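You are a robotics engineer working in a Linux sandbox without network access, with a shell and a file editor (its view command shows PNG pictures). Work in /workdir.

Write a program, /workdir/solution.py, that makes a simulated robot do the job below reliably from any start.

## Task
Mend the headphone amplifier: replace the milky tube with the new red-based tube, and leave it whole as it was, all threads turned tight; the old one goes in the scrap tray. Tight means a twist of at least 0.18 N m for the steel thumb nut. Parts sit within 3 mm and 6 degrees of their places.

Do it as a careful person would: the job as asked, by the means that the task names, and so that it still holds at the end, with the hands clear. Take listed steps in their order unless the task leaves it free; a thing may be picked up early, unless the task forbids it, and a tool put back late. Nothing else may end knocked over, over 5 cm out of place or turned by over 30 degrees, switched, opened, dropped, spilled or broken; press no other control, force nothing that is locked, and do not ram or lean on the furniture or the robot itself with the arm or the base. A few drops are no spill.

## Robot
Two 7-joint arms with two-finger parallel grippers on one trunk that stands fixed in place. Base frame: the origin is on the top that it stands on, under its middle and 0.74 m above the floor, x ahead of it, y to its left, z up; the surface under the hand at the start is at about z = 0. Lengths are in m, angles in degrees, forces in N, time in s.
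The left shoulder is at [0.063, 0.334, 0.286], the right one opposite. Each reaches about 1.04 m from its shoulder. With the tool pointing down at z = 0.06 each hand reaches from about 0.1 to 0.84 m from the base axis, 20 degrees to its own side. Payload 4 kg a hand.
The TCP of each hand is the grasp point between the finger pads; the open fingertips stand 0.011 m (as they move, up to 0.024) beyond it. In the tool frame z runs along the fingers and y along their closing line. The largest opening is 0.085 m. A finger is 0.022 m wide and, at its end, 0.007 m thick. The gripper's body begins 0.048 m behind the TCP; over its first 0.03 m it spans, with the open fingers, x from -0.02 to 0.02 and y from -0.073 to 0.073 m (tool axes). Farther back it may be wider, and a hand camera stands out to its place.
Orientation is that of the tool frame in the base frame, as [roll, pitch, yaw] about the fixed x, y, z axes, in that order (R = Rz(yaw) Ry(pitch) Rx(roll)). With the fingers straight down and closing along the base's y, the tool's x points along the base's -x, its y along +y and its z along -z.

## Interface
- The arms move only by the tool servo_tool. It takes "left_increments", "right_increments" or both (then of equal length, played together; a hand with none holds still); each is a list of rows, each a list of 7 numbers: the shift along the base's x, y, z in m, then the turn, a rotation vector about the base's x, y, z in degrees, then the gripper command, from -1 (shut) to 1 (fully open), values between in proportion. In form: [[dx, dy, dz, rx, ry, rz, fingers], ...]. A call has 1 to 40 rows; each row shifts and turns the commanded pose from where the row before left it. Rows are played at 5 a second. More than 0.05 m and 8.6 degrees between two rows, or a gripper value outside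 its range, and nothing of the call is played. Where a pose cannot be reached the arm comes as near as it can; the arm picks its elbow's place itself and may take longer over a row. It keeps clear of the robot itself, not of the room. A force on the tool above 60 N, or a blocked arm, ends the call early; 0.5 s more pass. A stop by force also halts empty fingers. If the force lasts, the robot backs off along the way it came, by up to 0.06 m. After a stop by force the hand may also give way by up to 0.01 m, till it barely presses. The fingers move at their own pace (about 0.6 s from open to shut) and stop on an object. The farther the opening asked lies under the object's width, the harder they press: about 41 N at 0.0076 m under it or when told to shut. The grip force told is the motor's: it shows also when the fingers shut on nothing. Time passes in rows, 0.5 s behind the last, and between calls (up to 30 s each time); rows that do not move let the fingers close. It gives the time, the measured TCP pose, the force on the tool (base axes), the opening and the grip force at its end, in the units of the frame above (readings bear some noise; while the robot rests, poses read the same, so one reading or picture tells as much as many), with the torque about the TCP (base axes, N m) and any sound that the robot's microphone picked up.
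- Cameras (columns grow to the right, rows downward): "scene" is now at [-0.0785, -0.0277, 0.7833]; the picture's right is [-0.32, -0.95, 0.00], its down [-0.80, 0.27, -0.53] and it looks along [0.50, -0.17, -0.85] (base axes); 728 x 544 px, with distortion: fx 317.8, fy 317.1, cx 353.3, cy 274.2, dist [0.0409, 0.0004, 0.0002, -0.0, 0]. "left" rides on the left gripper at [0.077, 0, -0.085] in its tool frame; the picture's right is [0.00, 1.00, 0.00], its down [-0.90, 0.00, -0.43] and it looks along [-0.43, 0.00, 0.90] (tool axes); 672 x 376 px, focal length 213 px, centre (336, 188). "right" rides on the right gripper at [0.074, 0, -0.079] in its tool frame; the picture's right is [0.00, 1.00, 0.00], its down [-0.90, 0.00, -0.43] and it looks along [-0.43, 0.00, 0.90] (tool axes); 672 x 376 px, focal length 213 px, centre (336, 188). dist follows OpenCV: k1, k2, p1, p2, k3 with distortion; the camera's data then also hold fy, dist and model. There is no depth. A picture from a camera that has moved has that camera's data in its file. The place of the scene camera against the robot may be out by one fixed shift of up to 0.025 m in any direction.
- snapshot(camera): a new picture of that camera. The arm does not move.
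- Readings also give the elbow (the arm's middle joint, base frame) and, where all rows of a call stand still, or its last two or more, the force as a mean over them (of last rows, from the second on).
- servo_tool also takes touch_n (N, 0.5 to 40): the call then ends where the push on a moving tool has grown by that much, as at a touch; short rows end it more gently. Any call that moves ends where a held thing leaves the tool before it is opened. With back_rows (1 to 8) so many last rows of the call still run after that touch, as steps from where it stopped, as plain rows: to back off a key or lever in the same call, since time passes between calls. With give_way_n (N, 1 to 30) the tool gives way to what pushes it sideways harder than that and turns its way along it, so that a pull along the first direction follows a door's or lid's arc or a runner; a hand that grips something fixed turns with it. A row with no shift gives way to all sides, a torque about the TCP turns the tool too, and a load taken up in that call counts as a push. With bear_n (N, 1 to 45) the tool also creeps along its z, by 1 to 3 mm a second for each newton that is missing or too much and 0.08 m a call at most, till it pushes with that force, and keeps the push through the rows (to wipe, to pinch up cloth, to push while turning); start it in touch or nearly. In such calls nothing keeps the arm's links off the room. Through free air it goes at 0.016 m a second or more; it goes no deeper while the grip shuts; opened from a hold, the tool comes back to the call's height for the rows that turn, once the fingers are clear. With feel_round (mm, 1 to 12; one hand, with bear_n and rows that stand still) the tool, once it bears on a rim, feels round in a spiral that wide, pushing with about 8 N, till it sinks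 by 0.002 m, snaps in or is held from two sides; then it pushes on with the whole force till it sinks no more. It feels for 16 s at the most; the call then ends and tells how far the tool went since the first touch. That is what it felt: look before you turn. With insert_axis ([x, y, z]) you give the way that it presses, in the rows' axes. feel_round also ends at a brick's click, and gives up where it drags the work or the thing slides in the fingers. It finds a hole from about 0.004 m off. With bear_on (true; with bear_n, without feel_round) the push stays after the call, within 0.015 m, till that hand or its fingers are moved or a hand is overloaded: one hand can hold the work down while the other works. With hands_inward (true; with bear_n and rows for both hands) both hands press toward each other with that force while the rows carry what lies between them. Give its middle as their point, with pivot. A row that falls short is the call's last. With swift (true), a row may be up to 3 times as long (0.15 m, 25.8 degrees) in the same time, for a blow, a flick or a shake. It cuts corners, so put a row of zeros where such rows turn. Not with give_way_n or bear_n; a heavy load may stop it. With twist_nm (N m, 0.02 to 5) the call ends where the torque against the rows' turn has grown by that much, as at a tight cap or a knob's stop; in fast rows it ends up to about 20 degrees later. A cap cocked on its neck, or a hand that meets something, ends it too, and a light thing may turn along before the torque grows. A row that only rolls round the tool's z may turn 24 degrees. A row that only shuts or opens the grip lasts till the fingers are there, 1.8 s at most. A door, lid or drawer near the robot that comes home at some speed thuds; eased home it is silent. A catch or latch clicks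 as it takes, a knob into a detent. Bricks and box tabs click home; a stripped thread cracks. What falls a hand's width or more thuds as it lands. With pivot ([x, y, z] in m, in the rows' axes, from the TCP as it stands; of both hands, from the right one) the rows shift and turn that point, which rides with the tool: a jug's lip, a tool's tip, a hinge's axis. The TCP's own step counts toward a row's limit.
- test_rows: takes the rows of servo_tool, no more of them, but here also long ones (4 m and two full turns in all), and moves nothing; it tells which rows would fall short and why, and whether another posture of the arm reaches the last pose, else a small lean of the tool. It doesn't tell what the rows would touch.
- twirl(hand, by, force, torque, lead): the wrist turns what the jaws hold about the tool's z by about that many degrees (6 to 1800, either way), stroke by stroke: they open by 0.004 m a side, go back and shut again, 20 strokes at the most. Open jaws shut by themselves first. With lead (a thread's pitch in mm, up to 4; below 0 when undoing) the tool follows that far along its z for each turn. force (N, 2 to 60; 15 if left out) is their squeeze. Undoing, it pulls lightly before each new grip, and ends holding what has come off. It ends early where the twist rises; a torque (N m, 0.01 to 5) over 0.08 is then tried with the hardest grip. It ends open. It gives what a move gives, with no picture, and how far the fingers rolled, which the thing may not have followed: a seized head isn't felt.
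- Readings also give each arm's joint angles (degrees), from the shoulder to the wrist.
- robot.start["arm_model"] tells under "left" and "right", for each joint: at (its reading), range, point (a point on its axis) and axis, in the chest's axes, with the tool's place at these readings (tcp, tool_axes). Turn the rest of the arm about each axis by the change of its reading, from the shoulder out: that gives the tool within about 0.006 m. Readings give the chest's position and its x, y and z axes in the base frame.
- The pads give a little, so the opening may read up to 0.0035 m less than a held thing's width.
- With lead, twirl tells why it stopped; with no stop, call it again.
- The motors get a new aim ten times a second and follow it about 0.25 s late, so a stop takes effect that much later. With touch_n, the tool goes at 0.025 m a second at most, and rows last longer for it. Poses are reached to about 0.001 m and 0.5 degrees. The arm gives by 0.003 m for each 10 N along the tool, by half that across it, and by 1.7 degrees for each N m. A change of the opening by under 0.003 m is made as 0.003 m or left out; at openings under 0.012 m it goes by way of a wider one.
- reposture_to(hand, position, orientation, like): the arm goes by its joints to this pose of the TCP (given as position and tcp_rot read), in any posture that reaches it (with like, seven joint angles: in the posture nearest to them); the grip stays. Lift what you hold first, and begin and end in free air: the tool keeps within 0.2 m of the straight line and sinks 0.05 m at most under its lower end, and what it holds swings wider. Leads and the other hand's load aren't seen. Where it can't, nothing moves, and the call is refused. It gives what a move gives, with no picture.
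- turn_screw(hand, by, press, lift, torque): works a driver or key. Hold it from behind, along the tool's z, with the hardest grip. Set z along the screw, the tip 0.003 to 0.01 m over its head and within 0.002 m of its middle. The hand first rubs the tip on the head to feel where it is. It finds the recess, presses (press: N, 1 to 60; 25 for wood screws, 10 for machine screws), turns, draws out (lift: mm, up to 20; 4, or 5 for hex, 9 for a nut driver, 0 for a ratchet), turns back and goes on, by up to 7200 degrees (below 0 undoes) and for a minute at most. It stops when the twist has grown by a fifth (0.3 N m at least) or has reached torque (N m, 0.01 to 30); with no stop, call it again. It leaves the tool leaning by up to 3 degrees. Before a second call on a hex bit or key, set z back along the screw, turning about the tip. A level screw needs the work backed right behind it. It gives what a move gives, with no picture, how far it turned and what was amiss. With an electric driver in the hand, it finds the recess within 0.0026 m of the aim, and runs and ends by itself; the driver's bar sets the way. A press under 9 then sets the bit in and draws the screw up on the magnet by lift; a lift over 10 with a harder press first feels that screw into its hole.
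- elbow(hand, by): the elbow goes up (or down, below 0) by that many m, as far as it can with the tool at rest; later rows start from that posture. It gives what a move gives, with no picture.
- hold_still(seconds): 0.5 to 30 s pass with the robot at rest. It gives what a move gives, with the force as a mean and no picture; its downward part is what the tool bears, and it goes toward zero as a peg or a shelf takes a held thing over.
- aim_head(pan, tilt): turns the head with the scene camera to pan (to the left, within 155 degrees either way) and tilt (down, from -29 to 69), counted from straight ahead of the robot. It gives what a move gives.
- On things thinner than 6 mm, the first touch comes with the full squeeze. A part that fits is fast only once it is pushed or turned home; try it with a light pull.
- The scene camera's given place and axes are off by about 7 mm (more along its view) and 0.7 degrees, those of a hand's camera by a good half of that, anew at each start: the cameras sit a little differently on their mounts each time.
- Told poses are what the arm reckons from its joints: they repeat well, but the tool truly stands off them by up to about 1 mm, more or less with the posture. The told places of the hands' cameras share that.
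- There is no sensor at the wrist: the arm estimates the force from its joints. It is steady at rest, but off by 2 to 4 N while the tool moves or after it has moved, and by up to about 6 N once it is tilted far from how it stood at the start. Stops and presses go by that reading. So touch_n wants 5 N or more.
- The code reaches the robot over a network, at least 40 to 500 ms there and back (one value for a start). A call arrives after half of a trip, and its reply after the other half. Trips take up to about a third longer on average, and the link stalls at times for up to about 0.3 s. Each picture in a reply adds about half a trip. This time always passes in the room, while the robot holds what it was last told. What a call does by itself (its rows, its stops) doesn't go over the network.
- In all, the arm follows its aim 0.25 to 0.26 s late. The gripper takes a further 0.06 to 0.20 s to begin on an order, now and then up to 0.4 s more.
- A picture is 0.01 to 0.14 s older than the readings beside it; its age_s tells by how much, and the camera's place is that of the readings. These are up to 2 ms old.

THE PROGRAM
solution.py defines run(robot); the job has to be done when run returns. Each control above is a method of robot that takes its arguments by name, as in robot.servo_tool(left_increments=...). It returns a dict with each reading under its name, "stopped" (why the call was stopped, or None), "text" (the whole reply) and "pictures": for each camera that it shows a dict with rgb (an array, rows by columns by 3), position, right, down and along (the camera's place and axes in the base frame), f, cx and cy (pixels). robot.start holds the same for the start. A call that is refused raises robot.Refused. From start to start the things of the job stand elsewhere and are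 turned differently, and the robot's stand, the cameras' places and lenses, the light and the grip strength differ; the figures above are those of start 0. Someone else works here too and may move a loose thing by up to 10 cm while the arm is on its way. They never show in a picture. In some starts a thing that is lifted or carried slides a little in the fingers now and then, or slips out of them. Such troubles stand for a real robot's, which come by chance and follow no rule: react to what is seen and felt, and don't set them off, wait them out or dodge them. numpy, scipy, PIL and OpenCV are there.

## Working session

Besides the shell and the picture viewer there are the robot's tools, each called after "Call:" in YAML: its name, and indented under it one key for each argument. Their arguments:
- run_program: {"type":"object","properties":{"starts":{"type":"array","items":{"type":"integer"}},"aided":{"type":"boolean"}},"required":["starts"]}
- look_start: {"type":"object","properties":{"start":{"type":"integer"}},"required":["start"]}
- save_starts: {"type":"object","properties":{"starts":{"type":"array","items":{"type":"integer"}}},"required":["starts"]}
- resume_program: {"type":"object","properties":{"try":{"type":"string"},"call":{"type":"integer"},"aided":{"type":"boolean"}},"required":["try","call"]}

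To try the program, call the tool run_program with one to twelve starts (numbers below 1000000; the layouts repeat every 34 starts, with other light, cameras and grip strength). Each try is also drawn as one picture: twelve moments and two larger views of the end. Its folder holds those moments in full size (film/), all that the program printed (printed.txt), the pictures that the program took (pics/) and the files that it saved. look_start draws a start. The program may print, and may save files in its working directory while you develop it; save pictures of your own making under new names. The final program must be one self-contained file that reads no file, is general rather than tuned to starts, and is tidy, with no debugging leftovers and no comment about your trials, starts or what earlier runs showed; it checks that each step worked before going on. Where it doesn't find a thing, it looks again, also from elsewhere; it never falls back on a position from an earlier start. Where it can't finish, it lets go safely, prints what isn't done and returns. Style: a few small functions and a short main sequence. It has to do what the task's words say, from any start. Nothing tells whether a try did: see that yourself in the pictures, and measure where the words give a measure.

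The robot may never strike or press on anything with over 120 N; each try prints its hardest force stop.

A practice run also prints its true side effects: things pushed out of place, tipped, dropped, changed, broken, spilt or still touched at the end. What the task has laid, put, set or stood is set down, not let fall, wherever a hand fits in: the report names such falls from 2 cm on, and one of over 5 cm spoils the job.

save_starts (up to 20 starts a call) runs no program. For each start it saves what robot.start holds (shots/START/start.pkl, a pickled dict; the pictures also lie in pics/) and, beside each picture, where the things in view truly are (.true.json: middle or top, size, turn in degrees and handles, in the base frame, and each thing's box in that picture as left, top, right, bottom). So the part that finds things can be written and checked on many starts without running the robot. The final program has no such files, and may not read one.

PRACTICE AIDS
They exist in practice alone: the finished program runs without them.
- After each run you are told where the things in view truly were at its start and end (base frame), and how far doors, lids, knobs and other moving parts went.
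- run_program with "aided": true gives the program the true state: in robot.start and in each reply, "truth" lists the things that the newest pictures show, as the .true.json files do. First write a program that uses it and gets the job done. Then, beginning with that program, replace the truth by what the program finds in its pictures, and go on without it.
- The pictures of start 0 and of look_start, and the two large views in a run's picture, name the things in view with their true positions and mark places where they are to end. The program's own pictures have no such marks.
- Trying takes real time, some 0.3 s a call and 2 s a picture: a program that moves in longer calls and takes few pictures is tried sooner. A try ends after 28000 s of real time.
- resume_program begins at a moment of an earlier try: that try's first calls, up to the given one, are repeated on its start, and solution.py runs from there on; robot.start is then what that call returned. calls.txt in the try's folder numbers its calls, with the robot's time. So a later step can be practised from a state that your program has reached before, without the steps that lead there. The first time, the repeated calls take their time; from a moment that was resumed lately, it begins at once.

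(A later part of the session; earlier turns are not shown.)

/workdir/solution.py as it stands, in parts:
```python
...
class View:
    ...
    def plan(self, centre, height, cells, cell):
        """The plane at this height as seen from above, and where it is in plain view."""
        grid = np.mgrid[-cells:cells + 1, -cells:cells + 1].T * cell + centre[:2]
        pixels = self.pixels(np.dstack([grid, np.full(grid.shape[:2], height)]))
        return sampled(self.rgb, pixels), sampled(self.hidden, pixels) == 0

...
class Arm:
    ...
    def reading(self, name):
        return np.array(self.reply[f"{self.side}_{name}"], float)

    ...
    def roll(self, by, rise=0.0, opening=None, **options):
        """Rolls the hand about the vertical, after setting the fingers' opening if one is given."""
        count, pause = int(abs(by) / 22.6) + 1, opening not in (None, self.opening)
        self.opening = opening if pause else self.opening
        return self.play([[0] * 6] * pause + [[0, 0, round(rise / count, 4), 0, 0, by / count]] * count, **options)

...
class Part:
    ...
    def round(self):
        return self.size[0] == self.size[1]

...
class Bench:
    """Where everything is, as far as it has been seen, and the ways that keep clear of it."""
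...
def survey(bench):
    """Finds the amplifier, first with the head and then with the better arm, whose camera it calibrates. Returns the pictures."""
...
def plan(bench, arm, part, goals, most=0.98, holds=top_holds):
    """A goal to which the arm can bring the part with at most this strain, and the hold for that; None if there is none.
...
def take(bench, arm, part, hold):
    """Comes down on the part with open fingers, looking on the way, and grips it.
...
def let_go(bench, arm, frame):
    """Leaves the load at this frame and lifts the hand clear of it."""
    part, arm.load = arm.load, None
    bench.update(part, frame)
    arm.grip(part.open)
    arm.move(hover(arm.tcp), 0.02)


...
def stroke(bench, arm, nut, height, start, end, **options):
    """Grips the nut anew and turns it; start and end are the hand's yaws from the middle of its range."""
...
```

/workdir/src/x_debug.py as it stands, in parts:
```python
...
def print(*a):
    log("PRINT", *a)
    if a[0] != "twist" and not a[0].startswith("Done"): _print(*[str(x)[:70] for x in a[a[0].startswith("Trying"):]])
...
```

View /tmp/o.png

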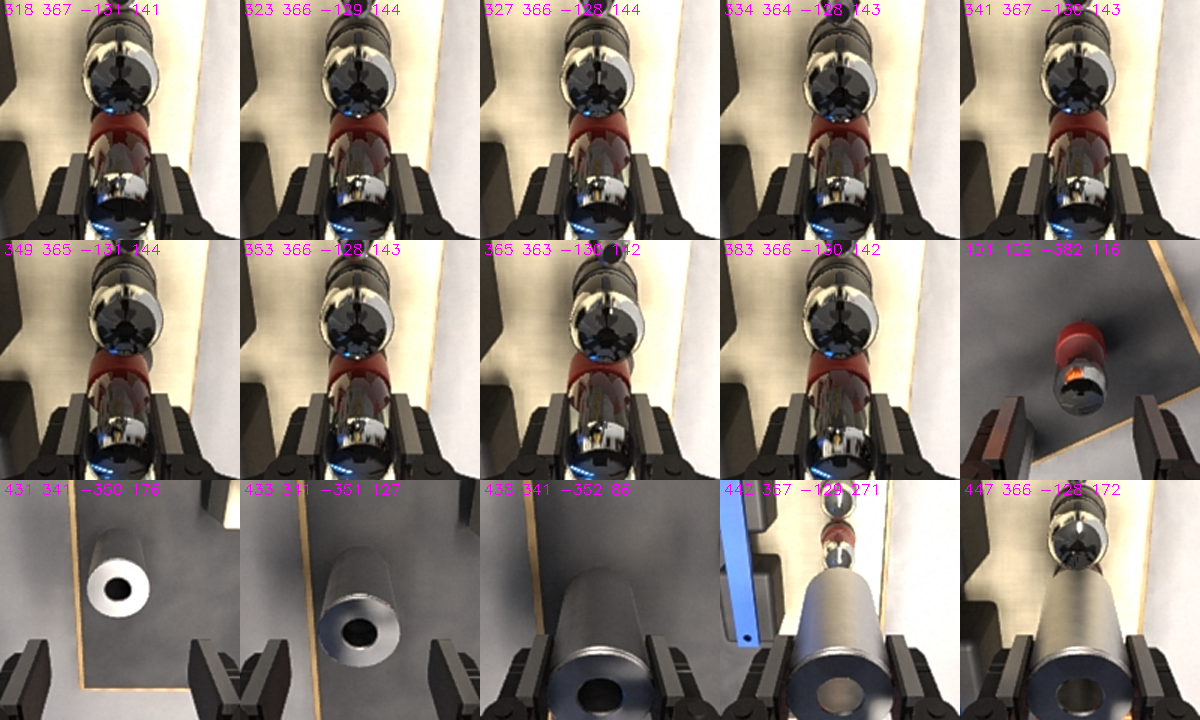

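Call:
run_program:
  starts: [119,120,121,122,123,124,125,126,127,128,129]
  aided: false

```text
start 119: the program ran to its end; ended at 1202 s after 569 calls; force stops 0; side effects: none; picture: runs/065_start119/film.png
truly, at the start (base frame, m): tube shield middle [0.183, -0.1, 0.097], turned -90.0 degrees; tube cage middle [0.183, -0.1, 0.105], turned -90.0 degrees; red-based tube middle [0.042, -0.167, 0.014], turned -23.0 degrees; steel thumb nut middle [0.183, -0.028, 0.158], turned -90.0 degrees; steel thumb nut middle [0.183, -0.172, 0.158], turned -90.0 degrees; scrap top [0.175, 0.118, 0.014], turned -90.0 degrees; blue tape carton middle [0.565, 0.16, 0.009], turned -93.0 degrees; amp leaflet middle [0.529, -0.483, 0.133], turned -93.0 degrees; headphone amplifier middle [0.215, -0.1, 0.085], turned -90.0 degrees; black project board middle [0.26, -0.1, 0.011], turned -90.0 degrees
truly, at the end (base frame, m): tube shield middle [0.181, -0.094, 0.097], turned -87.0 degrees; tube cage middle [0.181, -0.093, 0.105], turned -92.0 degrees; steel thumb nut middle [0.185, -0.022, 0.158], turned -98.0 degrees; steel thumb nut middle [0.178, -0.166, 0.158], turned -119.0 degrees; milky tube middle [0.166, 0.101, 0.028], turned 136.0 degrees; scrap top [0.176, 0.119, 0.014], turned -90.0 degrees; yellow band t-shirt middle [0.273, -0.665, 0.035], its own corners (two of the hem, then the upper outer ends) [[0.193, -0.659, 0.002], [0.272, -0.639, 0.001], [0.291, -0.763, 0.001], [0.213, -0.592, 0.003]], the middle of its top edge [0.366, -0.717, 0.002], 18% lying open; small brown tray middle [0.098, -0.768, 0.009], turned -90.0 degrees; blue patch plug middle [0.02, 0.607, 0.006], turned 0.0 degrees; orange patch lead middle [0.07, 0.563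, 0.003]; blue patch plug middle [-0.02, 0.607, 0.006], turned 0.0 degrees; blue patch lead middle [0.0, 0.507, 0.003]; orange patch plug middle [0.05, 0.463, 0.006], turned 0.0 degrees; orange cloth middle [0.31, 0.534, 0.018], its own corners [[0.297, 0.542, 0.001], [0.24, 0.448, 0.002], [0.333, 0.529, 0.003], [0.354, 0.663, -0.001]], 29% lying open; white patch lead middle [-0.07, 0.562, 0.003]; white patch plug middle [-0.05, 0.463, 0.006], turned 0.0 degrees
Done: the new tube is in, both thumb nuts are tight and the milky tube lies in the scrap tray.

start 120: the program ran to its end; ended at 1057 s after 588 calls; force stops 0; side effects: none; picture: runs/065_start120/film.png
truly, at the start (base frame, m): tube shield middle [0.183, -0.1, 0.097], turned -90.0 degrees; tube cage middle [0.183, -0.1, 0.105], turned -90.0 degrees; steel thumb nut middle [0.183, -0.028, 0.158], turned -90.0 degrees; steel thumb nut middle [0.183, -0.172, 0.158], turned -90.0 degrees; scrap top [0.175, 0.118, 0.014], turned -90.0 degrees; amp leaflet middle [0.519, -0.566, 0.133], turned -91.0 degrees; blue tape carton middle [0.565, 0.16, 0.009], turned -93.0 degrees; yellow band t-shirt middle [0.273, -0.665, 0.035], its own corners (two of the hem, then the upper outer ends) [[0.193, -0.659, 0.002], [0.272, -0.639, 0.001], [0.291, -0.763, 0.001], [0.213, -0.592, 0.003]], the middle of its top edge [0.366, -0.717, 0.002], 18% lying open; red tape carton middle [0.57, 0.32, 0.009], turned -86.0 degrees
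truly, at the end (base frame, m): tube shield middle [0.179, -0.098, 0.097], turned -99.0 degrees; tube cage middle [0.18, -0.098, 0.105], turned -90.0 degrees; steel thumb nut middle [0.18, -0.027, 0.158], turned -97.0 degrees; steel thumb nut middle [0.18, -0.171, 0.158], turned 82.0 degrees; milky tube middle [0.165, 0.127, 0.028], turned -27.0 degrees; scrap top [0.175, 0.118, 0.014], turned -90.0 degrees; yellow band t-shirt middle [0.273, -0.665, 0.035], its own corners (two of the hem, then the upper outer ends) [[0.193, -0.659, 0.002], [0.272, -0.639, 0.001], [0.291, -0.763, 0.001], [0.213, -0.592, 0.003]], the middle of its top edge [0.366, -0.717, 0.002], 18% lying open; small brown tray middle [0.098, -0.768, 0.009], turned -90.0 degrees; blue patch plug middle [0.02, 0.607, 0.006], turned 0.0 degrees; orange patch lead middle [0.07, 0.563, 0.003]; blue patch plug middle [-0.02, 0.607, 0.006], turned 0.0 degrees; blue patch lead middle [0.0, 0.507, 0.003]; orange patch plug middle [0.05, 0.463, 0.006], turned 0.0 degrees; orange cloth middle [0.31, 0.534, 0.018], its own corners [[0.297, 0.542, 0.001], [0.24, 0.448, 0.002], [0.333, 0.529, 0.003], [0.354, 0.663, -0.001]], 29% lying open; white patch lead middle [-0.07, 0.562, 0.003]; white patch plug middle [-0.05, 0.463, 0.006], turned 0.0 degrees
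Trying again: the right thumb nut slipped out of the fingers
Done: the new tube is in, both thumb nuts are tight and the milky tube lies in the scrap tray.

start 121: the program ran to its end; ended at 1281 s after 666 calls; force stops 0; side effects: none; picture: runs/065_start121/film.png
truly, at the start (base frame, m): tube shield middle [0.366, -0.129, 0.097], turned 135.0 degrees; tube cage middle [0.366, -0.129, 0.105], turned 135.0 degrees; output tube middle [0.395, -0.159, 0.096], turned 135.0 degrees; output tube middle [0.336, -0.1, 0.096], turned 135.0 degrees; red-based tube middle [0.303, 0.068, 0.014], turned 12.0 degrees; steel thumb nut middle [0.417, -0.18, 0.158], turned 135.0 degrees; steel thumb nut middle [0.315, -0.078, 0.158], turned 135.0 degrees; scrap top [0.525, -0.278, 0.014], turned 135.0 degrees; headphone amplifier middle [0.343, -0.152, 0.085], turned 135.0 degrees; black project board middle [0.311, -0.184, 0.011], turned 135.0 degrees; scrap tray middle [0.525, -0.278, 0.023], turned 135.0 degrees
truly, at the end (base frame, m): tube cage middle [0.367, -0.127, 0.105], turned 135.0 degrees; steel thumb nut middle [0.417, -0.179, 0.158], turned -155.0 degrees; steel thumb nut middle [0.315, -0.077, 0.158], turned 37.0 degrees; milky tube middle [0.526, -0.271, 0.028], turned -156.0 degrees; scrap top [0.526, -0.277, 0.014], turned 135.0 degrees; blue tape carton middle [0.279, -0.583, 0.009], turned 132.0 degrees; red tape carton middle [0.389, -0.7, 0.009], turned 139.0 degrees
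Done: the new tube is in, both thumb nuts are tight and the milky tube lies in the scrap tray.

start 122: the program ran to its end; ended at 1102 s after 627 calls; force stops 0; side effects: none; picture: runs/065_start122/film.png
truly, at the start (base frame, m): tube shield middle [0.366, -0.129, 0.097], turned 135.0 degrees; tube cage middle [0.366, -0.129, 0.105], turned 135.0 degrees; red-based tube middle [0.24, 0.038, 0.024], turned 144.0 degrees; steel thumb nut middle [0.417, -0.18, 0.158], turned 135.0 degrees; steel thumb nut middle [0.315, -0.078, 0.158], turned 135.0 degrees; scrap top [0.525, -0.278, 0.014], turned 135.0 degrees; headphone amplifier middle [0.343, -0.152, 0.085], turned 135.0 degrees; scrap tray middle [0.525, -0.278, 0.023], turned 135.0 degrees; black project board middle [0.311, -0.184, 0.011], turned 135.0 degrees
truly, at the end (base frame, m): tube cage middle [0.365, -0.13, 0.105], turned 134.0 degrees; output tube middle [0.394, -0.16, 0.096], turned 134.0 degrees; red-based tube middle [0.365, -0.131, 0.096], turned -65.0 degrees; steel thumb nut middle [0.415, -0.182, 0.158], turned -86.0 degrees; steel thumb nut middle [0.314, -0.079, 0.158], turned -68.0 degrees; milky tube middle [0.519, -0.274, 0.028], turned -1.0 degrees; scrap top [0.525, -0.278, 0.014], turned 135.0 degrees; blue tape carton middle [0.279, -0.583, 0.009], turned 132.0 degrees; red tape carton middle [0.389, -0.7, 0.009], turned 139.0 degrees
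Done: the new tube is in, both thumb nuts are tight and the milky tube lies in the scrap tray.

start 123: the program ran to its end; ended at 1107 s after 564 calls; force stops 0; side effects: none; picture: runs/065_start123/film.png
truly, at the start (base frame, m): tube shield middle [0.233, 0.25, 0.097], turned -90.0 degrees; tube cage middle [0.233, 0.25, 0.105], turned -90.0 degrees; red-based tube middle [0.14, 0.017, 0.014], turned 91.0 degrees; steel thumb nut middle [0.233, 0.322, 0.158], turned -90.0 degrees; steel thumb nut middle [0.233, 0.178, 0.158], turned -90.0 degrees; scrap top [0.225, 0.468, 0.014], turned -90.0 degrees; headphone amplifier middle [0.265, 0.25, 0.085], turned -90.0 degrees; amp leaflet middle [0.578, -0.111, 0.133], turned -86.0 degrees; black project board middle [0.31, 0.25, 0.011], turned -90.0 degrees; scrap tray middle [0.225, 0.468, 0.023], turned -90.0 degrees; blue tape carton middle [0.615, 0.51, 0.009], turned -93.0 degrees; red tape carton middle [0.62, 0.67, 0.009], turned -86.0 degrees
truly, at the end (base frame, m): tube shield middle [0.231, 0.253, 0.097], turned -91.0 degrees; retainer bar middle [0.233, 0.253, 0.142], turned -91.0 degrees; tube cage middle [0.232, 0.253, 0.105], turned -90.0 degrees; steel thumb nut middle [0.232, 0.325, 0.158], turned 168.0 degrees; steel thumb nut middle [0.231, 0.181, 0.158], turned 80.0 degrees; milky tube middle [0.217, 0.469, 0.028], turned 33.0 degrees; scrap top [0.225, 0.469, 0.014], turned -90.0 degrees; orange patch plug middle [0.14, 0.813, 0.006], turned 0.0 degrees; orange patch plug middle [0.1, 0.813, 0.006], turned 0.0 degrees; white patch plug middle [0.0, 0.813, 0.006], turned 0.0 degrees; scrap tray middle [0.225, 0.469, 0.023], turned -90.0 degrees; blue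 patch lead middle [0.05, 0.857, 0.003]; white patch plug middle [-0.04, 0.813, 0.006], turned 0.0 degrees; small brown tray middle [0.148, -0.418, 0.009], turned -90.0 degrees; orange patch lead middle [0.12, 0.913, 0.003]
Trying again: the left thumb nut is not where it was
Done: the new tube is in, both thumb nuts are tight and the milky tube lies in the scrap tray.

start 124: the program ran to its end; ended at 1095 s after 594 calls; force stops 0; side effects: none; picture: runs/065_start124/film.png
truly, at the start (base frame, m): tube shield middle [0.183, -0.1, 0.097], turned -90.0 degrees; tube cage middle [0.183, -0.1, 0.105], turned -90.0 degrees; red-based tube middle [0.081, -0.186, 0.014], turned 83.0 degrees; steel thumb nut middle [0.183, -0.028, 0.158], turned -90.0 degrees; steel thumb nut middle [0.183, -0.172, 0.158], turned -90.0 degrees; scrap top [0.175, 0.118, 0.014], turned -90.0 degrees; amp leaflet middle [0.529, -0.43, 0.133], turned -95.0 degrees; blue tape carton middle [0.565, 0.16, 0.009], turned -93.0 degrees; headphone amplifier middle [0.215, -0.1, 0.085], turned -90.0 degrees; black project board middle [0.26, -0.1, 0.011], turned -90.0 degrees
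truly, at the end (base frame, m): tube shield middle [0.181, -0.099, 0.097], turned -90.0 degrees; tube cage middle [0.181, -0.098, 0.105], turned -91.0 degrees; steel thumb nut middle [0.181, -0.027, 0.158], turned -153.0 degrees; steel thumb nut middle [0.18, -0.17, 0.158], turned 63.0 degrees; milky tube middle [0.16, 0.121, 0.028], turned -31.0 degrees; scrap top [0.175, 0.118, 0.014], turned -90.0 degrees; yellow band t-shirt middle [0.273, -0.665, 0.035], its own corners (two of the hem, then the upper outer ends) [[0.193, -0.659, 0.002], [0.272, -0.639, 0.001], [0.291, -0.763, 0.001], [0.213, -0.592, 0.003]], the middle of its top edge [0.366, -0.717, 0.002], 18% lying open; blue patch plug middle [0.02, 0.607, 0.006], turned 0.0 degrees; orange patch lead middle [0.07, 0.563, 0.003]; small brown tray middle [0.098, -0.768, 0.009], turned -90.0 degrees; blue patch plug middle [-0.02, 0.607, 0.006], turned 0.0 degrees; blue patch lead middle [0.0, 0.507, 0.003]; orange patch plug middle [0.05, 0.463, 0.006], turned 0.0 degrees; orange cloth middle [0.31, 0.534, 0.018], its own corners [[0.297, 0.542, 0.001], [0.24, 0.448, 0.002], [0.333, 0.529, 0.003], [0.354, 0.663, -0.001]], 29% lying open; white patch lead middle [-0.07, 0.562, 0.003]; white patch plug middle [-0.05, 0.463, 0.006], turned 0.0 degrees
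Done: the new tube is in, both thumb nuts are tight and the milky tube lies in the scrap tray.

start 125: the program ran to its end; ended at 1054 s after 565 calls; force stops 0; side effects: none; picture: runs/065_start125/film.png
truly, at the start (base frame, m): tube shield middle [0.183, -0.1, 0.097], turned -90.0 degrees; tube cage middle [0.183, -0.1, 0.105], turned -90.0 degrees; red-based tube middle [0.234, -0.263, 0.024], turned 13.0 degrees; steel thumb nut middle [0.183, -0.028, 0.158], turned -90.0 degrees; steel thumb nut middle [0.183, -0.172, 0.158], turned -90.0 degrees; scrap top [0.175, 0.118, 0.014], turned -90.0 degrees; amp leaflet middle [0.525, -0.567, 0.133], turned -92.0 degrees; blue tape carton middle [0.565, 0.16, 0.009], turned -93.0 degrees; headphone amplifier middle [0.215, -0.1, 0.085], turned -90.0 degrees; black project board middle [0.26, -0.1, 0.011], turned -90.0 degrees; yellow band t-shirt middle [0.273, -0.665, 0.035], its own corners (two of the hem, then the upper outer ends) [[0.193, -0.659, 0.002], [0.272, -0.639, 0.001], [0.291, -0.763, 0.001], [0.213, -0.592, 0.003]], the middle of its top edge [0.366, -0.717, 0.002], 18% lying open
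truly, at the end (base frame, m): tube shield middle [0.183, -0.099, 0.097], turned -91.0 degrees; tube cage middle [0.182, -0.097, 0.105], turned -91.0 degrees; steel thumb nut middle [0.183, -0.026, 0.158], turned -96.0 degrees; steel thumb nut middle [0.182, -0.17, 0.158], turned 80.0 degrees; milky tube middle [0.178, 0.121, 0.028], turned 76.0 degrees; scrap top [0.176, 0.118, 0.014], turned -90.0 degrees; yellow band t-shirt middle [0.273, -0.665, 0.035], its own corners (two of the hem, then the upper outer ends) [[0.193, -0.659, 0.002], [0.272, -0.639, 0.001], [0.291, -0.763, 0.001], [0.213, -0.592, 0.003]], the middle of its top edge [0.366, -0.717, 0.002], 18% lying open; blue patch plug middle [0.02, 0.607, 0.006], turned 0.0 degrees; small brown tray middle [0.098, -0.768, 0.009], turned -90.0 degrees; orange patch lead middle [0.07, 0.563, 0.003]; blue patch plug middle [-0.02, 0.607, 0.006], turned 0.0 degrees; blue patch lead middle [0.0, 0.507, 0.003]; orange patch plug middle [0.05, 0.463, 0.006], turned 0.0 degrees; orange cloth middle [0.31, 0.534, 0.018], its own corners [[0.297, 0.542, 0.001], [0.24, 0.448, 0.002], [0.333, 0.529, 0.003], [0.354, 0.663, -0.001]], 29% lying open; white patch lead middle [-0.07, 0.562, 0.003]; white patch plug middle [-0.05, 0.463, 0.006], turned 0.0 degrees
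Done: the new tube is in, both thumb nuts are tight and the milky tube lies in the scrap tray.

start 126: the program ran to its end; ended at 1151 s after 573 calls; force stops 0; side effects: none; picture: runs/065_start126/film.png
truly, at the start (base frame, m): tube shield middle [0.183, -0.1, 0.097], turned -90.0 degrees; tube cage middle [0.183, -0.1, 0.105], turned -90.0 degrees; output tube middle [0.183, -0.058, 0.096], turned -90.0 degrees; red-based tube middle [0.141, -0.248, 0.024], turned -157.0 degrees; steel thumb nut middle [0.183, -0.028, 0.158], turned -90.0 degrees; steel thumb nut middle [0.183, -0.172, 0.158], turned -90.0 degrees; scrap top [0.175, 0.118, 0.014], turned -90.0 degrees; blue tape carton middle [0.565, 0.16, 0.009], turned -93.0 degrees; amp leaflet middle [0.509, -0.506, 0.133], turned -90.0 degrees; headphone amplifier middle [0.215, -0.1, 0.085], turned -90.0 degrees; red tape carton middle [0.57, 0.32, 0.009], turned -86.0 degrees; black project board middle [0.26, -0.1, 0.011], turned -90.0 degrees
truly, at the end (base frame, m): tube shield middle [0.184, -0.099, 0.097], turned -90.0 degrees; tube cage middle [0.185, -0.1, 0.105], turned -91.0 degrees; steel thumb nut middle [0.185, -0.027, 0.158], turned -132.0 degrees; steel thumb nut middle [0.184, -0.171, 0.158], turned 81.0 degrees; milky tube middle [0.169, 0.117, 0.028], turned -25.0 degrees; scrap top [0.176, 0.117, 0.014], turned -90.0 degrees; yellow band t-shirt middle [0.273, -0.665, 0.035], its own corners (two of the hem, then the upper outer ends) [[0.193, -0.659, 0.002], [0.272, -0.639, 0.001], [0.291, -0.763, 0.001], [0.213, -0.592, 0.003]], the middle of its top edge [0.366, -0.717, 0.002], 18% lying open; small brown tray middle [0.098, -0.768, 0.009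], turned -90.0 degrees; blue patch plug middle [0.02, 0.607, 0.006], turned 0.0 degrees; orange patch lead middle [0.07, 0.563, 0.003]; blue patch plug middle [-0.02, 0.607, 0.006], turned 0.0 degrees; blue patch lead middle [0.0, 0.507, 0.003]; orange patch plug middle [0.05, 0.463, 0.006], turned 0.0 degrees; orange cloth middle [0.31, 0.534, 0.018], its own corners [[0.297, 0.542, 0.001], [0.24, 0.448, 0.002], [0.333, 0.529, 0.003], [0.354, 0.663, -0.001]], 29% lying open; white patch lead middle [-0.07, 0.562, 0.003]; white patch plug middle [-0.05, 0.463, 0.006], turned 0.0 degrees
Done: the new tube is in, both thumb nuts are tight and the milky tube lies in the scrap tray.

start 127: the program ran to its end; ended at 1268 s after 572 calls; force stops 0; side effects: none; picture: runs/065_start127/film.png
truly, at the start (base frame, m): tube shield middle [0.366, -0.129, 0.097], turned 135.0 degrees; tube cage middle [0.366, -0.129, 0.105], turned 135.0 degrees; output tube middle [0.395, -0.159, 0.096], turned 135.0 degrees; red-based tube middle [0.309, 0.055, 0.014], turned -173.0 degrees; steel thumb nut middle [0.417, -0.18, 0.158], turned 135.0 degrees; steel thumb nut middle [0.315, -0.078, 0.158], turned 135.0 degrees; scrap top [0.525, -0.278, 0.014], turned 135.0 degrees; headphone amplifier middle [0.343, -0.152, 0.085], turned 135.0 degrees; black project board middle [0.311, -0.184, 0.011], turned 135.0 degrees
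truly, at the end (base frame, m): tube cage middle [0.366, -0.126, 0.105], turned 137.0 degrees; red-based tube middle [0.366, -0.126, 0.096], turned 55.0 degrees; steel thumb nut middle [0.418, -0.176, 0.158], turned -81.0 degrees; steel thumb nut middle [0.313, -0.077, 0.158], turned 103.0 degrees; milky tube middle [0.528, -0.266, 0.028], turned -28.0 degrees; scrap top [0.526, -0.277, 0.014], turned 135.0 degrees; blue tape carton middle [0.279, -0.583, 0.009], turned 132.0 degrees; red tape carton middle [0.389, -0.7, 0.009], turned 139.0 degrees
Done: the new tube is in, both thumb nuts are tight and the milky tube lies in the scrap tray.

start 128: the program ran to its end; ended at 1155 s after 588 calls; force stops 0; side effects: none; picture: runs/065_start128/film.png
truly, at the start (base frame, m): tube shield middle [0.183, -0.1, 0.097], turned -90.0 degrees; tube cage middle [0.183, -0.1, 0.105], turned -90.0 degrees; steel thumb nut middle [0.183, -0.028, 0.158], turned -90.0 degrees; steel thumb nut middle [0.183, -0.172, 0.158], turned -90.0 degrees; scrap top [0.175, 0.118, 0.014], turned -90.0 degrees; amp leaflet middle [0.527, -0.574, 0.133], turned -92.0 degrees; yellow band t-shirt middle [0.273, -0.665, 0.035], its own corners (two of the hem, then the upper outer ends) [[0.193, -0.659, 0.002], [0.272, -0.639, 0.001], [0.291, -0.763, 0.001], [0.213, -0.592, 0.003]], the middle of its top edge [0.366, -0.717, 0.002], 18% lying open; blue tape carton middle [0.565, 0.16, 0.009], turned -93.0 degrees
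truly, at the end (base frame, m): tube shield middle [0.182, -0.097, 0.097], turned -91.0 degrees; tube cage middle [0.183, -0.096, 0.105], turned -91.0 degrees; steel thumb nut middle [0.183, -0.024, 0.158], turned -39.0 degrees; steel thumb nut middle [0.182, -0.168, 0.158], turned 75.0 degrees; milky tube middle [0.171, 0.113, 0.028], turned -1.0 degrees; scrap top [0.176, 0.119, 0.014], turned -90.0 degrees; yellow band t-shirt middle [0.273, -0.665, 0.035], its own corners (two of the hem, then the upper outer ends) [[0.193, -0.659, 0.002], [0.272, -0.639, 0.001], [0.291, -0.763, 0.001], [0.213, -0.592, 0.003]], the middle of its top edge [0.366, -0.717, 0.002], 18% lying open; small brown tray middle [0.098, -0.768, 0.009], turned -90.0 degrees; blue patch plug middle [0.02, 0.607, 0.006], turned 0.0 degrees; orange patch lead middle [0.07, 0.563, 0.003]; blue patch plug middle [-0.02, 0.607, 0.006], turned 0.0 degrees; blue patch lead middle [0.0, 0.507, 0.003]; orange patch plug middle [0.05, 0.463, 0.006], turned 0.0 degrees; orange cloth middle [0.31, 0.534, 0.018], its own corners [[0.297, 0.542, 0.001], [0.24, 0.448, 0.002], [0.333, 0.529, 0.003], [0.354, 0.663, -0.001]], 29% lying open; white patch lead middle [-0.07, 0.562, 0.003]; white patch plug middle [-0.05, 0.463, 0.006], turned 0.0 degrees
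Trying again: the left thumb nut slipped out of the fingers
Done: the new tube is in, both thumb nuts are tight and the milky tube lies in the scrap tray.

start 129: the program ran to its end; ended at 990 s after 545 calls; force stops 0; side effects: none; picture: runs/065_start129/film.png
truly, at the start (base frame, m): tube shield middle [0.183, -0.1, 0.097], turned -90.0 degrees; tube cage middle [0.183, -0.1, 0.105], turned -90.0 degrees; red-based tube middle [0.092, -0.202, 0.014], turned -178.0 degrees; steel thumb nut middle [0.183, -0.028, 0.158], turned -90.0 degrees; steel thumb nut middle [0.183, -0.172, 0.158], turned -90.0 degrees; scrap top [0.175, 0.118, 0.014], turned -90.0 degrees; amp leaflet middle [0.519, -0.486, 0.133], turned -89.0 degrees; blue tape carton middle [0.565, 0.16, 0.009], turned -93.0 degrees; headphone amplifier middle [0.215, -0.1, 0.085], turned -90.0 degrees
truly, at the end (base frame, m): tube shield middle [0.181, -0.098, 0.097], turned -90.0 degrees; tube cage middle [0.181, -0.098, 0.105], turned -91.0 degrees; steel thumb nut middle [0.182, -0.026, 0.158], turned -93.0 degrees; steel thumb nut middle [0.181, -0.17, 0.158], turned 78.0 degrees; milky tube middle [0.171, 0.112, 0.028], turned -19.0 degrees; scrap top [0.175, 0.118, 0.014], turned -90.0 degrees; yellow band t-shirt middle [0.273, -0.665, 0.035], its own corners (two of the hem, then the upper outer ends) [[0.193, -0.659, 0.002], [0.272, -0.639, 0.001], [0.291, -0.763, 0.001], [0.213, -0.592, 0.003]], the middle of its top edge [0.366, -0.717, 0.002], 18% lying open; blue patch plug middle [0.02, 0.607, 0.006], turned 0.0 degrees; small brown tray middle [0.098, -0.768, 0.009], turned -90.0 degrees; orange patch lead middle [0.07, 0.563, 0.003]; blue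 patch plug middle [-0.02, 0.607, 0.006], turned 0.0 degrees; blue patch lead middle [0.0, 0.507, 0.003]; orange patch plug middle [0.05, 0.463, 0.006], turned 0.0 degrees; orange cloth middle [0.31, 0.534, 0.018], its own corners [[0.297, 0.542, 0.001], [0.24, 0.448, 0.002], [0.333, 0.529, 0.003], [0.354, 0.663, -0.001]], 29% lying open; white patch lead middle [-0.07, 0.562, 0.003]; white patch plug middle [-0.05, 0.463, 0.006], turned 0.0 degrees
Done: the new tube is in, both thumb nuts are tight and the milky tube lies in the scrap tray.
```

```bash
cd /workdir && python3 tools/inner.py 065 $(seq 119 129) && ls -d runs/050* && f=$(ls -d runs/050* | head -1) && tail -32 $f/solution.py | cut -c1-170; tail -n1 runs/065_start{119,120,121,123,128}/calls.txt
```

```text
runs/050_start53
runs/050_start58
def run(robot):
    try:
        _run(_Proxy(robot))
    except Exception:
        log(_tb.format_exc()); _print(_tb.format_exc()[-200:])
    _S["steps"].append((99, _S["t"], _state(_S["bench"])))
    _pickle.dump({k: _S[k] for k in ("looks", "steps")}, open("state.pkl", "wb"))
    _print("end", _S["step"], "cpu", round(_time.process_time()))


def _nut_yaw(arm, nut):
    ts = [t for t in arm.reply.get("truth", []) if t["name"] == "steel thumb nut"]
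    return min(ts, key=lambda t: norm((t["centre"] - nut.frame[:3, 3])[:2]))["yaw"] if ts else None
def probe(bench, nut, label):
    arm = bench.arm
    goal, hold = plan(bench, arm, nut, on_the_mat)
    take(bench, arm, nut, hold)
    stroke(bench, arm, nut, 0, -60, -59.9)
    out = []; y0 = _nut_yaw(arm, nut)
    for k in range(45):
        arm.roll(3, opening=0.0)
        out.append(f"{wrapped(_nut_yaw(arm, nut) - y0):.0f}:{arm.reading('ft_torque')[2]:.2f}")
    log("PROBE", label, nut.name, "grip", arm.reading("finger_force"), " ".join(out))
    let_go(bench, arm, nut.frame)
_mend = mend
_fnt = find_new_tube
def find_new_tube(bench, views):
    _fnt(bench, views)
    for nut in bench.nuts: probe(bench, nut, "factory")
def mend(bench):
    _mend(bench)
    for nut in bench.nuts: probe(bench, nut, "mine")
==> runs/065_start119/calls.txt <==
569 1201.9 s reposture_to

==> runs/065_start120/calls.txt <==
588 1056.7 s reposture_to

==> runs/065_start121/calls.txt <==
666 1280.4 s reposture_to

==> runs/065_start123/calls.txt <==
564 1106.9 s reposture_to

==> runs/065_start128/calls.txt <==
588 1154.8 s reposture_to
```

View /tmp/o.png

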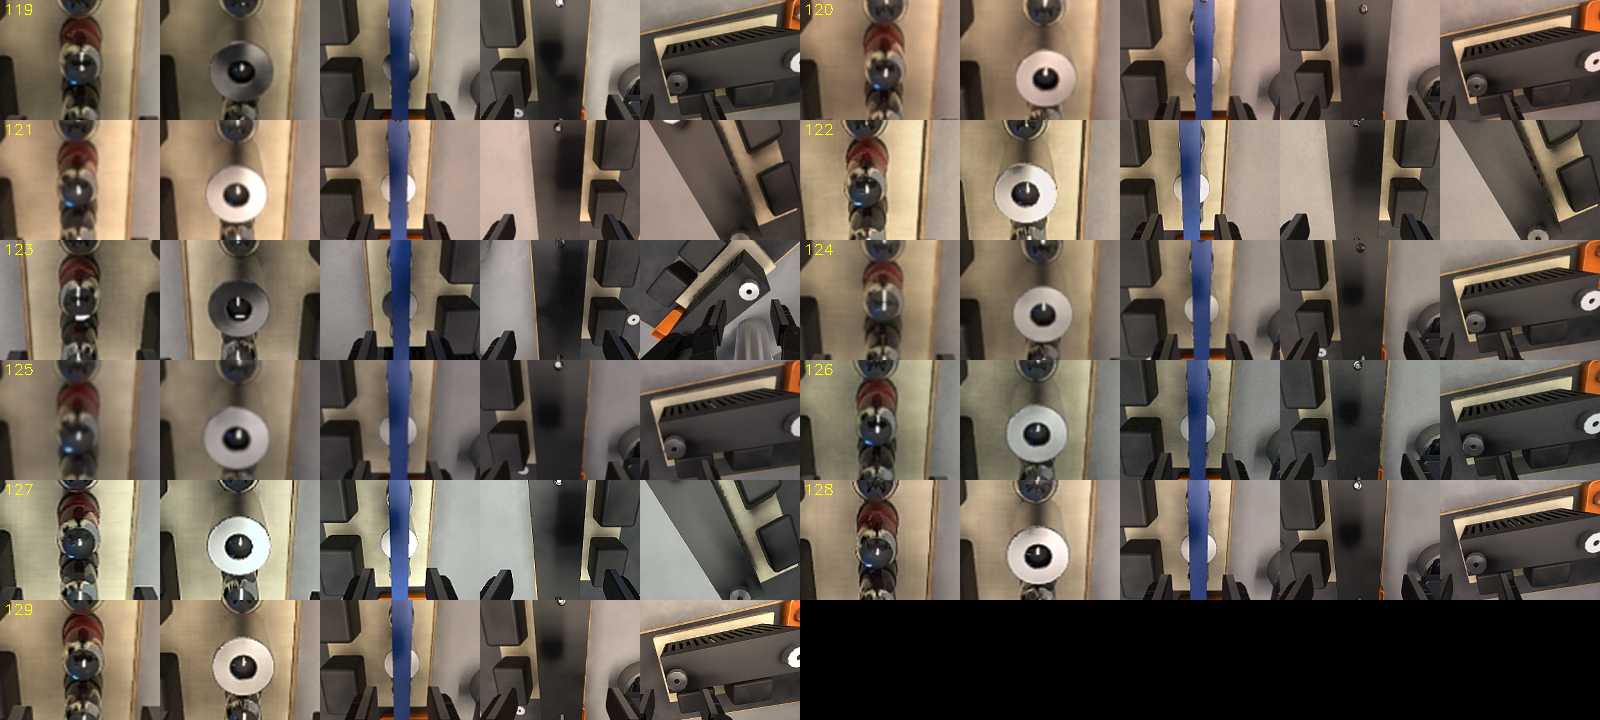

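```bash
cd /workdir && cat > tools/probe_lab.py <<'E'


def run(robot):
    bench = Bench(robot)
    survey(bench)
    arm = bench.arm
    for nut in bench.nuts:
        goal, hold = plan(bench, arm, nut, on_the_mat)
        take(bench, arm, nut, hold)
        stroke(bench, arm, nut, 0, -60, -59.9)
        torques = []
        for k in range(50):
            arm.roll(3, opening=0.0)
            torques.append(arm.reading("ft_torque")[2])
        free = np.mean(torques[-15:])
        print(nut.name, "break-loose", round(free - np.mean(sorted(torques[:25])[:2]), 2), "free", round(free, 2), "sd", round(np.std(torques[-15:]), 2),
              " ".join(f"{t - free:.2f}" for t in torques[:24]))
        let_go(bench, arm, nut.frame)
E
cat old/solution_063.py tools/probe_lab.py > solution.py
```

```text
(no output)
```

Call:
resume_program:
  try: "065_start120"
  call: 588

```text
start 120: the program ran to its end; ended at 1207 s after 143 calls; force stops 0; side effects: none; picture: runs/066_start120/film.png
truly, at the start (base frame, m): tube shield middle [0.183, -0.1, 0.097], turned -90.0 degrees; tube cage middle [0.183, -0.1, 0.105], turned -90.0 degrees; steel thumb nut middle [0.183, -0.028, 0.158], turned -90.0 degrees; steel thumb nut middle [0.183, -0.172, 0.158], turned -90.0 degrees; scrap top [0.175, 0.118, 0.014], turned -90.0 degrees; amp leaflet middle [0.519, -0.566, 0.133], turned -91.0 degrees; blue tape carton middle [0.565, 0.16, 0.009], turned -93.0 degrees; yellow band t-shirt middle [0.273, -0.665, 0.035], its own corners (two of the hem, then the upper outer ends) [[0.193, -0.659, 0.002], [0.272, -0.639, 0.001], [0.291, -0.763, 0.001], [0.213, -0.592, 0.003]], the middle of its top edge [0.366, -0.717, 0.002], 18% lying open; red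 tape carton middle [0.57, 0.32, 0.009], turned -86.0 degrees
truly, at the end (base frame, m): tube shield middle [0.179, -0.098, 0.097], turned -99.0 degrees; tube cage middle [0.179, -0.098, 0.105], turned -90.0 degrees; steel thumb nut middle [0.18, -0.026, 0.159], turned 0.0 degrees; steel thumb nut middle [0.179, -0.17, 0.159], turned -154.0 degrees; milky tube middle [0.164, 0.127, 0.028], turned -27.0 degrees; scrap top [0.175, 0.118, 0.014], turned -90.0 degrees; headphone amplifier middle [0.212, -0.099, 0.085], turned -90.0 degrees; black project board middle [0.259, -0.1, 0.011], turned -90.0 degrees; scrap tray middle [0.175, 0.118, 0.023], turned -90.0 degrees; yellow band t-shirt middle [0.273, -0.665, 0.035], its own corners (two of the hem, then the upper outer ends) [[0.193, -0.659, 0.002], [0.272, -0.639, 0.001], [0.291, -0.763, 0.001], [0.213, -0.592, 0.003]], the middle of its top edge [0.366, -0.717, 0.002], 18% lying open; small brown tray middle [0.098, -0.768, 0.009], turned -90.0 degrees
left thumb nut break-loose 0.3 free -0.15 sd 0.03 -0.25 -0.01 -0.01 0.02 0.08 -0.04 -0.10 -0.17 -0.27 -0.21 -0.24 -0.05 -0.22 -0.18 -0.09 -0.00 -0.05 -0.19 -0.14 -0.31 -0.06 -0.28 -0.01 -0.23
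right thumb nut break-loose 0.34 free -0.07 sd 0.04 -0.22 -0.29 -0.26 -0.24 -0.11 -0.14 -0.04 -0.11 -0.21 -0.34 -0.34 -0.21 -0.23 -0.21 -0.19 -0.12 -0.02 -0.10 -0.02 -0.11 -0.07 -0.06 -0.01 -0.06
```

Call:
resume_program:
  try: "065_start121"
  call: 666

```text
start 121: the program ran to its end; ended at 1489 s after 146 calls; force stops 0; side effects: none; picture: runs/067_start121/film.png
truly, at the start (base frame, m): tube shield middle [0.366, -0.129, 0.097], turned 135.0 degrees; tube cage middle [0.366, -0.129, 0.105], turned 135.0 degrees; output tube middle [0.395, -0.159, 0.096], turned 135.0 degrees; output tube middle [0.336, -0.1, 0.096], turned 135.0 degrees; red-based tube middle [0.303, 0.068, 0.014], turned 12.0 degrees; steel thumb nut middle [0.417, -0.18, 0.158], turned 135.0 degrees; steel thumb nut middle [0.315, -0.078, 0.158], turned 135.0 degrees; scrap top [0.525, -0.278, 0.014], turned 135.0 degrees; headphone amplifier middle [0.343, -0.152, 0.085], turned 135.0 degrees; black project board middle [0.311, -0.184, 0.011], turned 135.0 degrees; scrap tray middle [0.525, -0.278, 0.023], turned 135.0 degrees
truly, at the end (base frame, m): tube cage middle [0.367, -0.128, 0.105], turned 135.0 degrees; steel thumb nut middle [0.417, -0.179, 0.159], turned -24.0 degrees; steel thumb nut middle [0.315, -0.077, 0.158], turned 86.0 degrees; milky tube middle [0.526, -0.272, 0.028], turned -156.0 degrees; scrap top [0.526, -0.277, 0.014], turned 135.0 degrees; headphone amplifier middle [0.344, -0.151, 0.085], turned 135.0 degrees; black project board middle [0.312, -0.183, 0.011], turned 135.0 degrees; scrap tray middle [0.526, -0.277, 0.023], turned 135.0 degrees
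left thumb nut break-loose 0.24 free 0.1 sd 0.05 -0.23 -0.22 -0.25 -0.18 -0.13 -0.16 -0.18 -0.14 -0.20 -0.19 -0.23 -0.12 -0.19 -0.09 -0.07 -0.04 -0.03 0.00 0.02 0.00 0.09 0.11 0.11 0.09
right thumb nut break-loose 0.37 free 0.04 sd 0.16 0.03 -0.09 -0.26 -0.37 -0.37 -0.27 -0.15 -0.32 -0.24 -0.10 -0.04 0.03 -0.01 -0.24 -0.30 -0.33 -0.33 -0.26 -0.20 -0.04 -0.05 -0.11 0.05 0.04
```

Call:
resume_program:
  try: "065_start123"
  call: 564

```text
start 123: the program ran to its end; ended at 1272 s after 150 calls; force stops 0; side effects: none; picture: runs/068_start123/film.png
truly, at the start (base frame, m): tube shield middle [0.233, 0.25, 0.097], turned -90.0 degrees; tube cage middle [0.233, 0.25, 0.105], turned -90.0 degrees; red-based tube middle [0.14, 0.017, 0.014], turned 91.0 degrees; steel thumb nut middle [0.233, 0.322, 0.158], turned -90.0 degrees; steel thumb nut middle [0.233, 0.178, 0.158], turned -90.0 degrees; scrap top [0.225, 0.468, 0.014], turned -90.0 degrees; headphone amplifier middle [0.265, 0.25, 0.085], turned -90.0 degrees; amp leaflet middle [0.578, -0.111, 0.133], turned -86.0 degrees; black project board middle [0.31, 0.25, 0.011], turned -90.0 degrees; scrap tray middle [0.225, 0.468, 0.023], turned -90.0 degrees; blue tape carton middle [0.615, 0.51, 0.009], turned -93.0 degrees; red tape carton middle [0.62, 0.67, 0.009], turned -86.0 degrees
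truly, at the end (base frame, m): tube shield middle [0.232, 0.253, 0.097], turned -91.0 degrees; tube cage middle [0.232, 0.253, 0.105], turned -90.0 degrees; steel thumb nut middle [0.232, 0.324, 0.159], turned -61.0 degrees; steel thumb nut middle [0.231, 0.18, 0.159], turned -155.0 degrees; milky tube middle [0.218, 0.469, 0.028], turned 33.0 degrees; scrap top [0.225, 0.469, 0.014], turned -90.0 degrees; headphone amplifier middle [0.264, 0.252, 0.085], turned -90.0 degrees; black project board middle [0.31, 0.251, 0.011], turned -90.0 degrees; scrap tray middle [0.225, 0.469, 0.023], turned -90.0 degrees; orange patch plug middle [0.14, 0.813, 0.006], turned 0.0 degrees; orange patch plug middle [0.1, 0.813, 0.006], turned 0.0 degrees; white patch plug middle [0.0, 0.813, 0.006], turned 0.0 degrees; blue patch lead middle [0.05, 0.857, 0.003]; purple patch lead middle [0.19, 0.858, 0.003]; white patch plug middle [-0.04, 0.813, 0.006], turned 0.0 degrees; orange patch lead middle [0.12, 0.913, 0.003]
left thumb nut break-loose 0.33 free 0.06 sd 0.04 -0.24 -0.24 -0.11 -0.08 0.01 -0.14 -0.38 -0.28 -0.14 -0.15 -0.13 -0.17 -0.18 -0.12 -0.06 -0.04 0.03 0.12 -0.08 -0.06 0.03 0.06 0.10 0.11
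right thumb nut break-loose 0.38 free 0.07 sd 0.05 -0.31 -0.25 -0.22 -0.10 -0.06 -0.18 -0.03 -0.11 -0.26 -0.39 -0.38 -0.14 -0.21 0.05 -0.09 -0.02 -0.04 -0.06 0.08 0.01 0.01 -0.03 0.01 0.10
```

```bash
cd /workdir && cp old/solution_063.py solution.py && cmp solution.py runs/065_start129/solution.py && cmp solution.py runs/063_start96/solution.py && echo "restored: identical to the file that was tried"
```

```text
restored: identical to the file that was tried
```

```bash
cd /workdir && for d in runs/06[345]_start*; do cmp -s solution.py $d/solution.py || echo "differs: $d"; done; python3 -m py_compile solution.py && rm -rf __pycache__ && tail -18 solution.py && grep -nE "truth|pickle|debug|\bopen\(|probe" solution.py; ls -d runs/06[345]_start* | wc -l; cat runs/06[345]_start*/printed.txt | cut -c1-70 | sort | uniq -c; grep -l "Trying" runs/06[345]_start*/printed.txt | wc -l
```

```text
        raise Trouble(" and ".join(loose))


def run(robot):
    bench = Bench(robot)
    to_do = [stand_the_new_tube_up, open_the_amplifier, scrap_the_milky_tube,
             put_the_new_tube_in, close_the_amplifier, screw_both_nuts_tight]
    try:
        while to_do:
            to_do[0](bench)
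            del to_do[0]
        print("Done: the new tube is in, both thumb nuts are tight and the milky tube lies in the scrap tray.")
    except (Trouble, robot.Refused) as trouble:
        print(f"Stopped: {trouble}. Not done: {', '.join(map(in_words, to_do))}.")
    with suppress(Trouble, robot.Refused):
        unload(bench)
    with suppress(Trouble, robot.Refused):
        bench.use(None)
519:    def open(self):
34
     34 Done: the new tube is in, both thumb nuts are tight and the milky tube
      1 Trying again: the fingers missed the new tube
      2 Trying again: the left thumb nut is not where it was
      1 Trying again: the left thumb nut slipped out of the fingers
      1 Trying again: the new tube does not go into its place
      4 Trying again: the right thumb nut slipped out of the fingers
9
```

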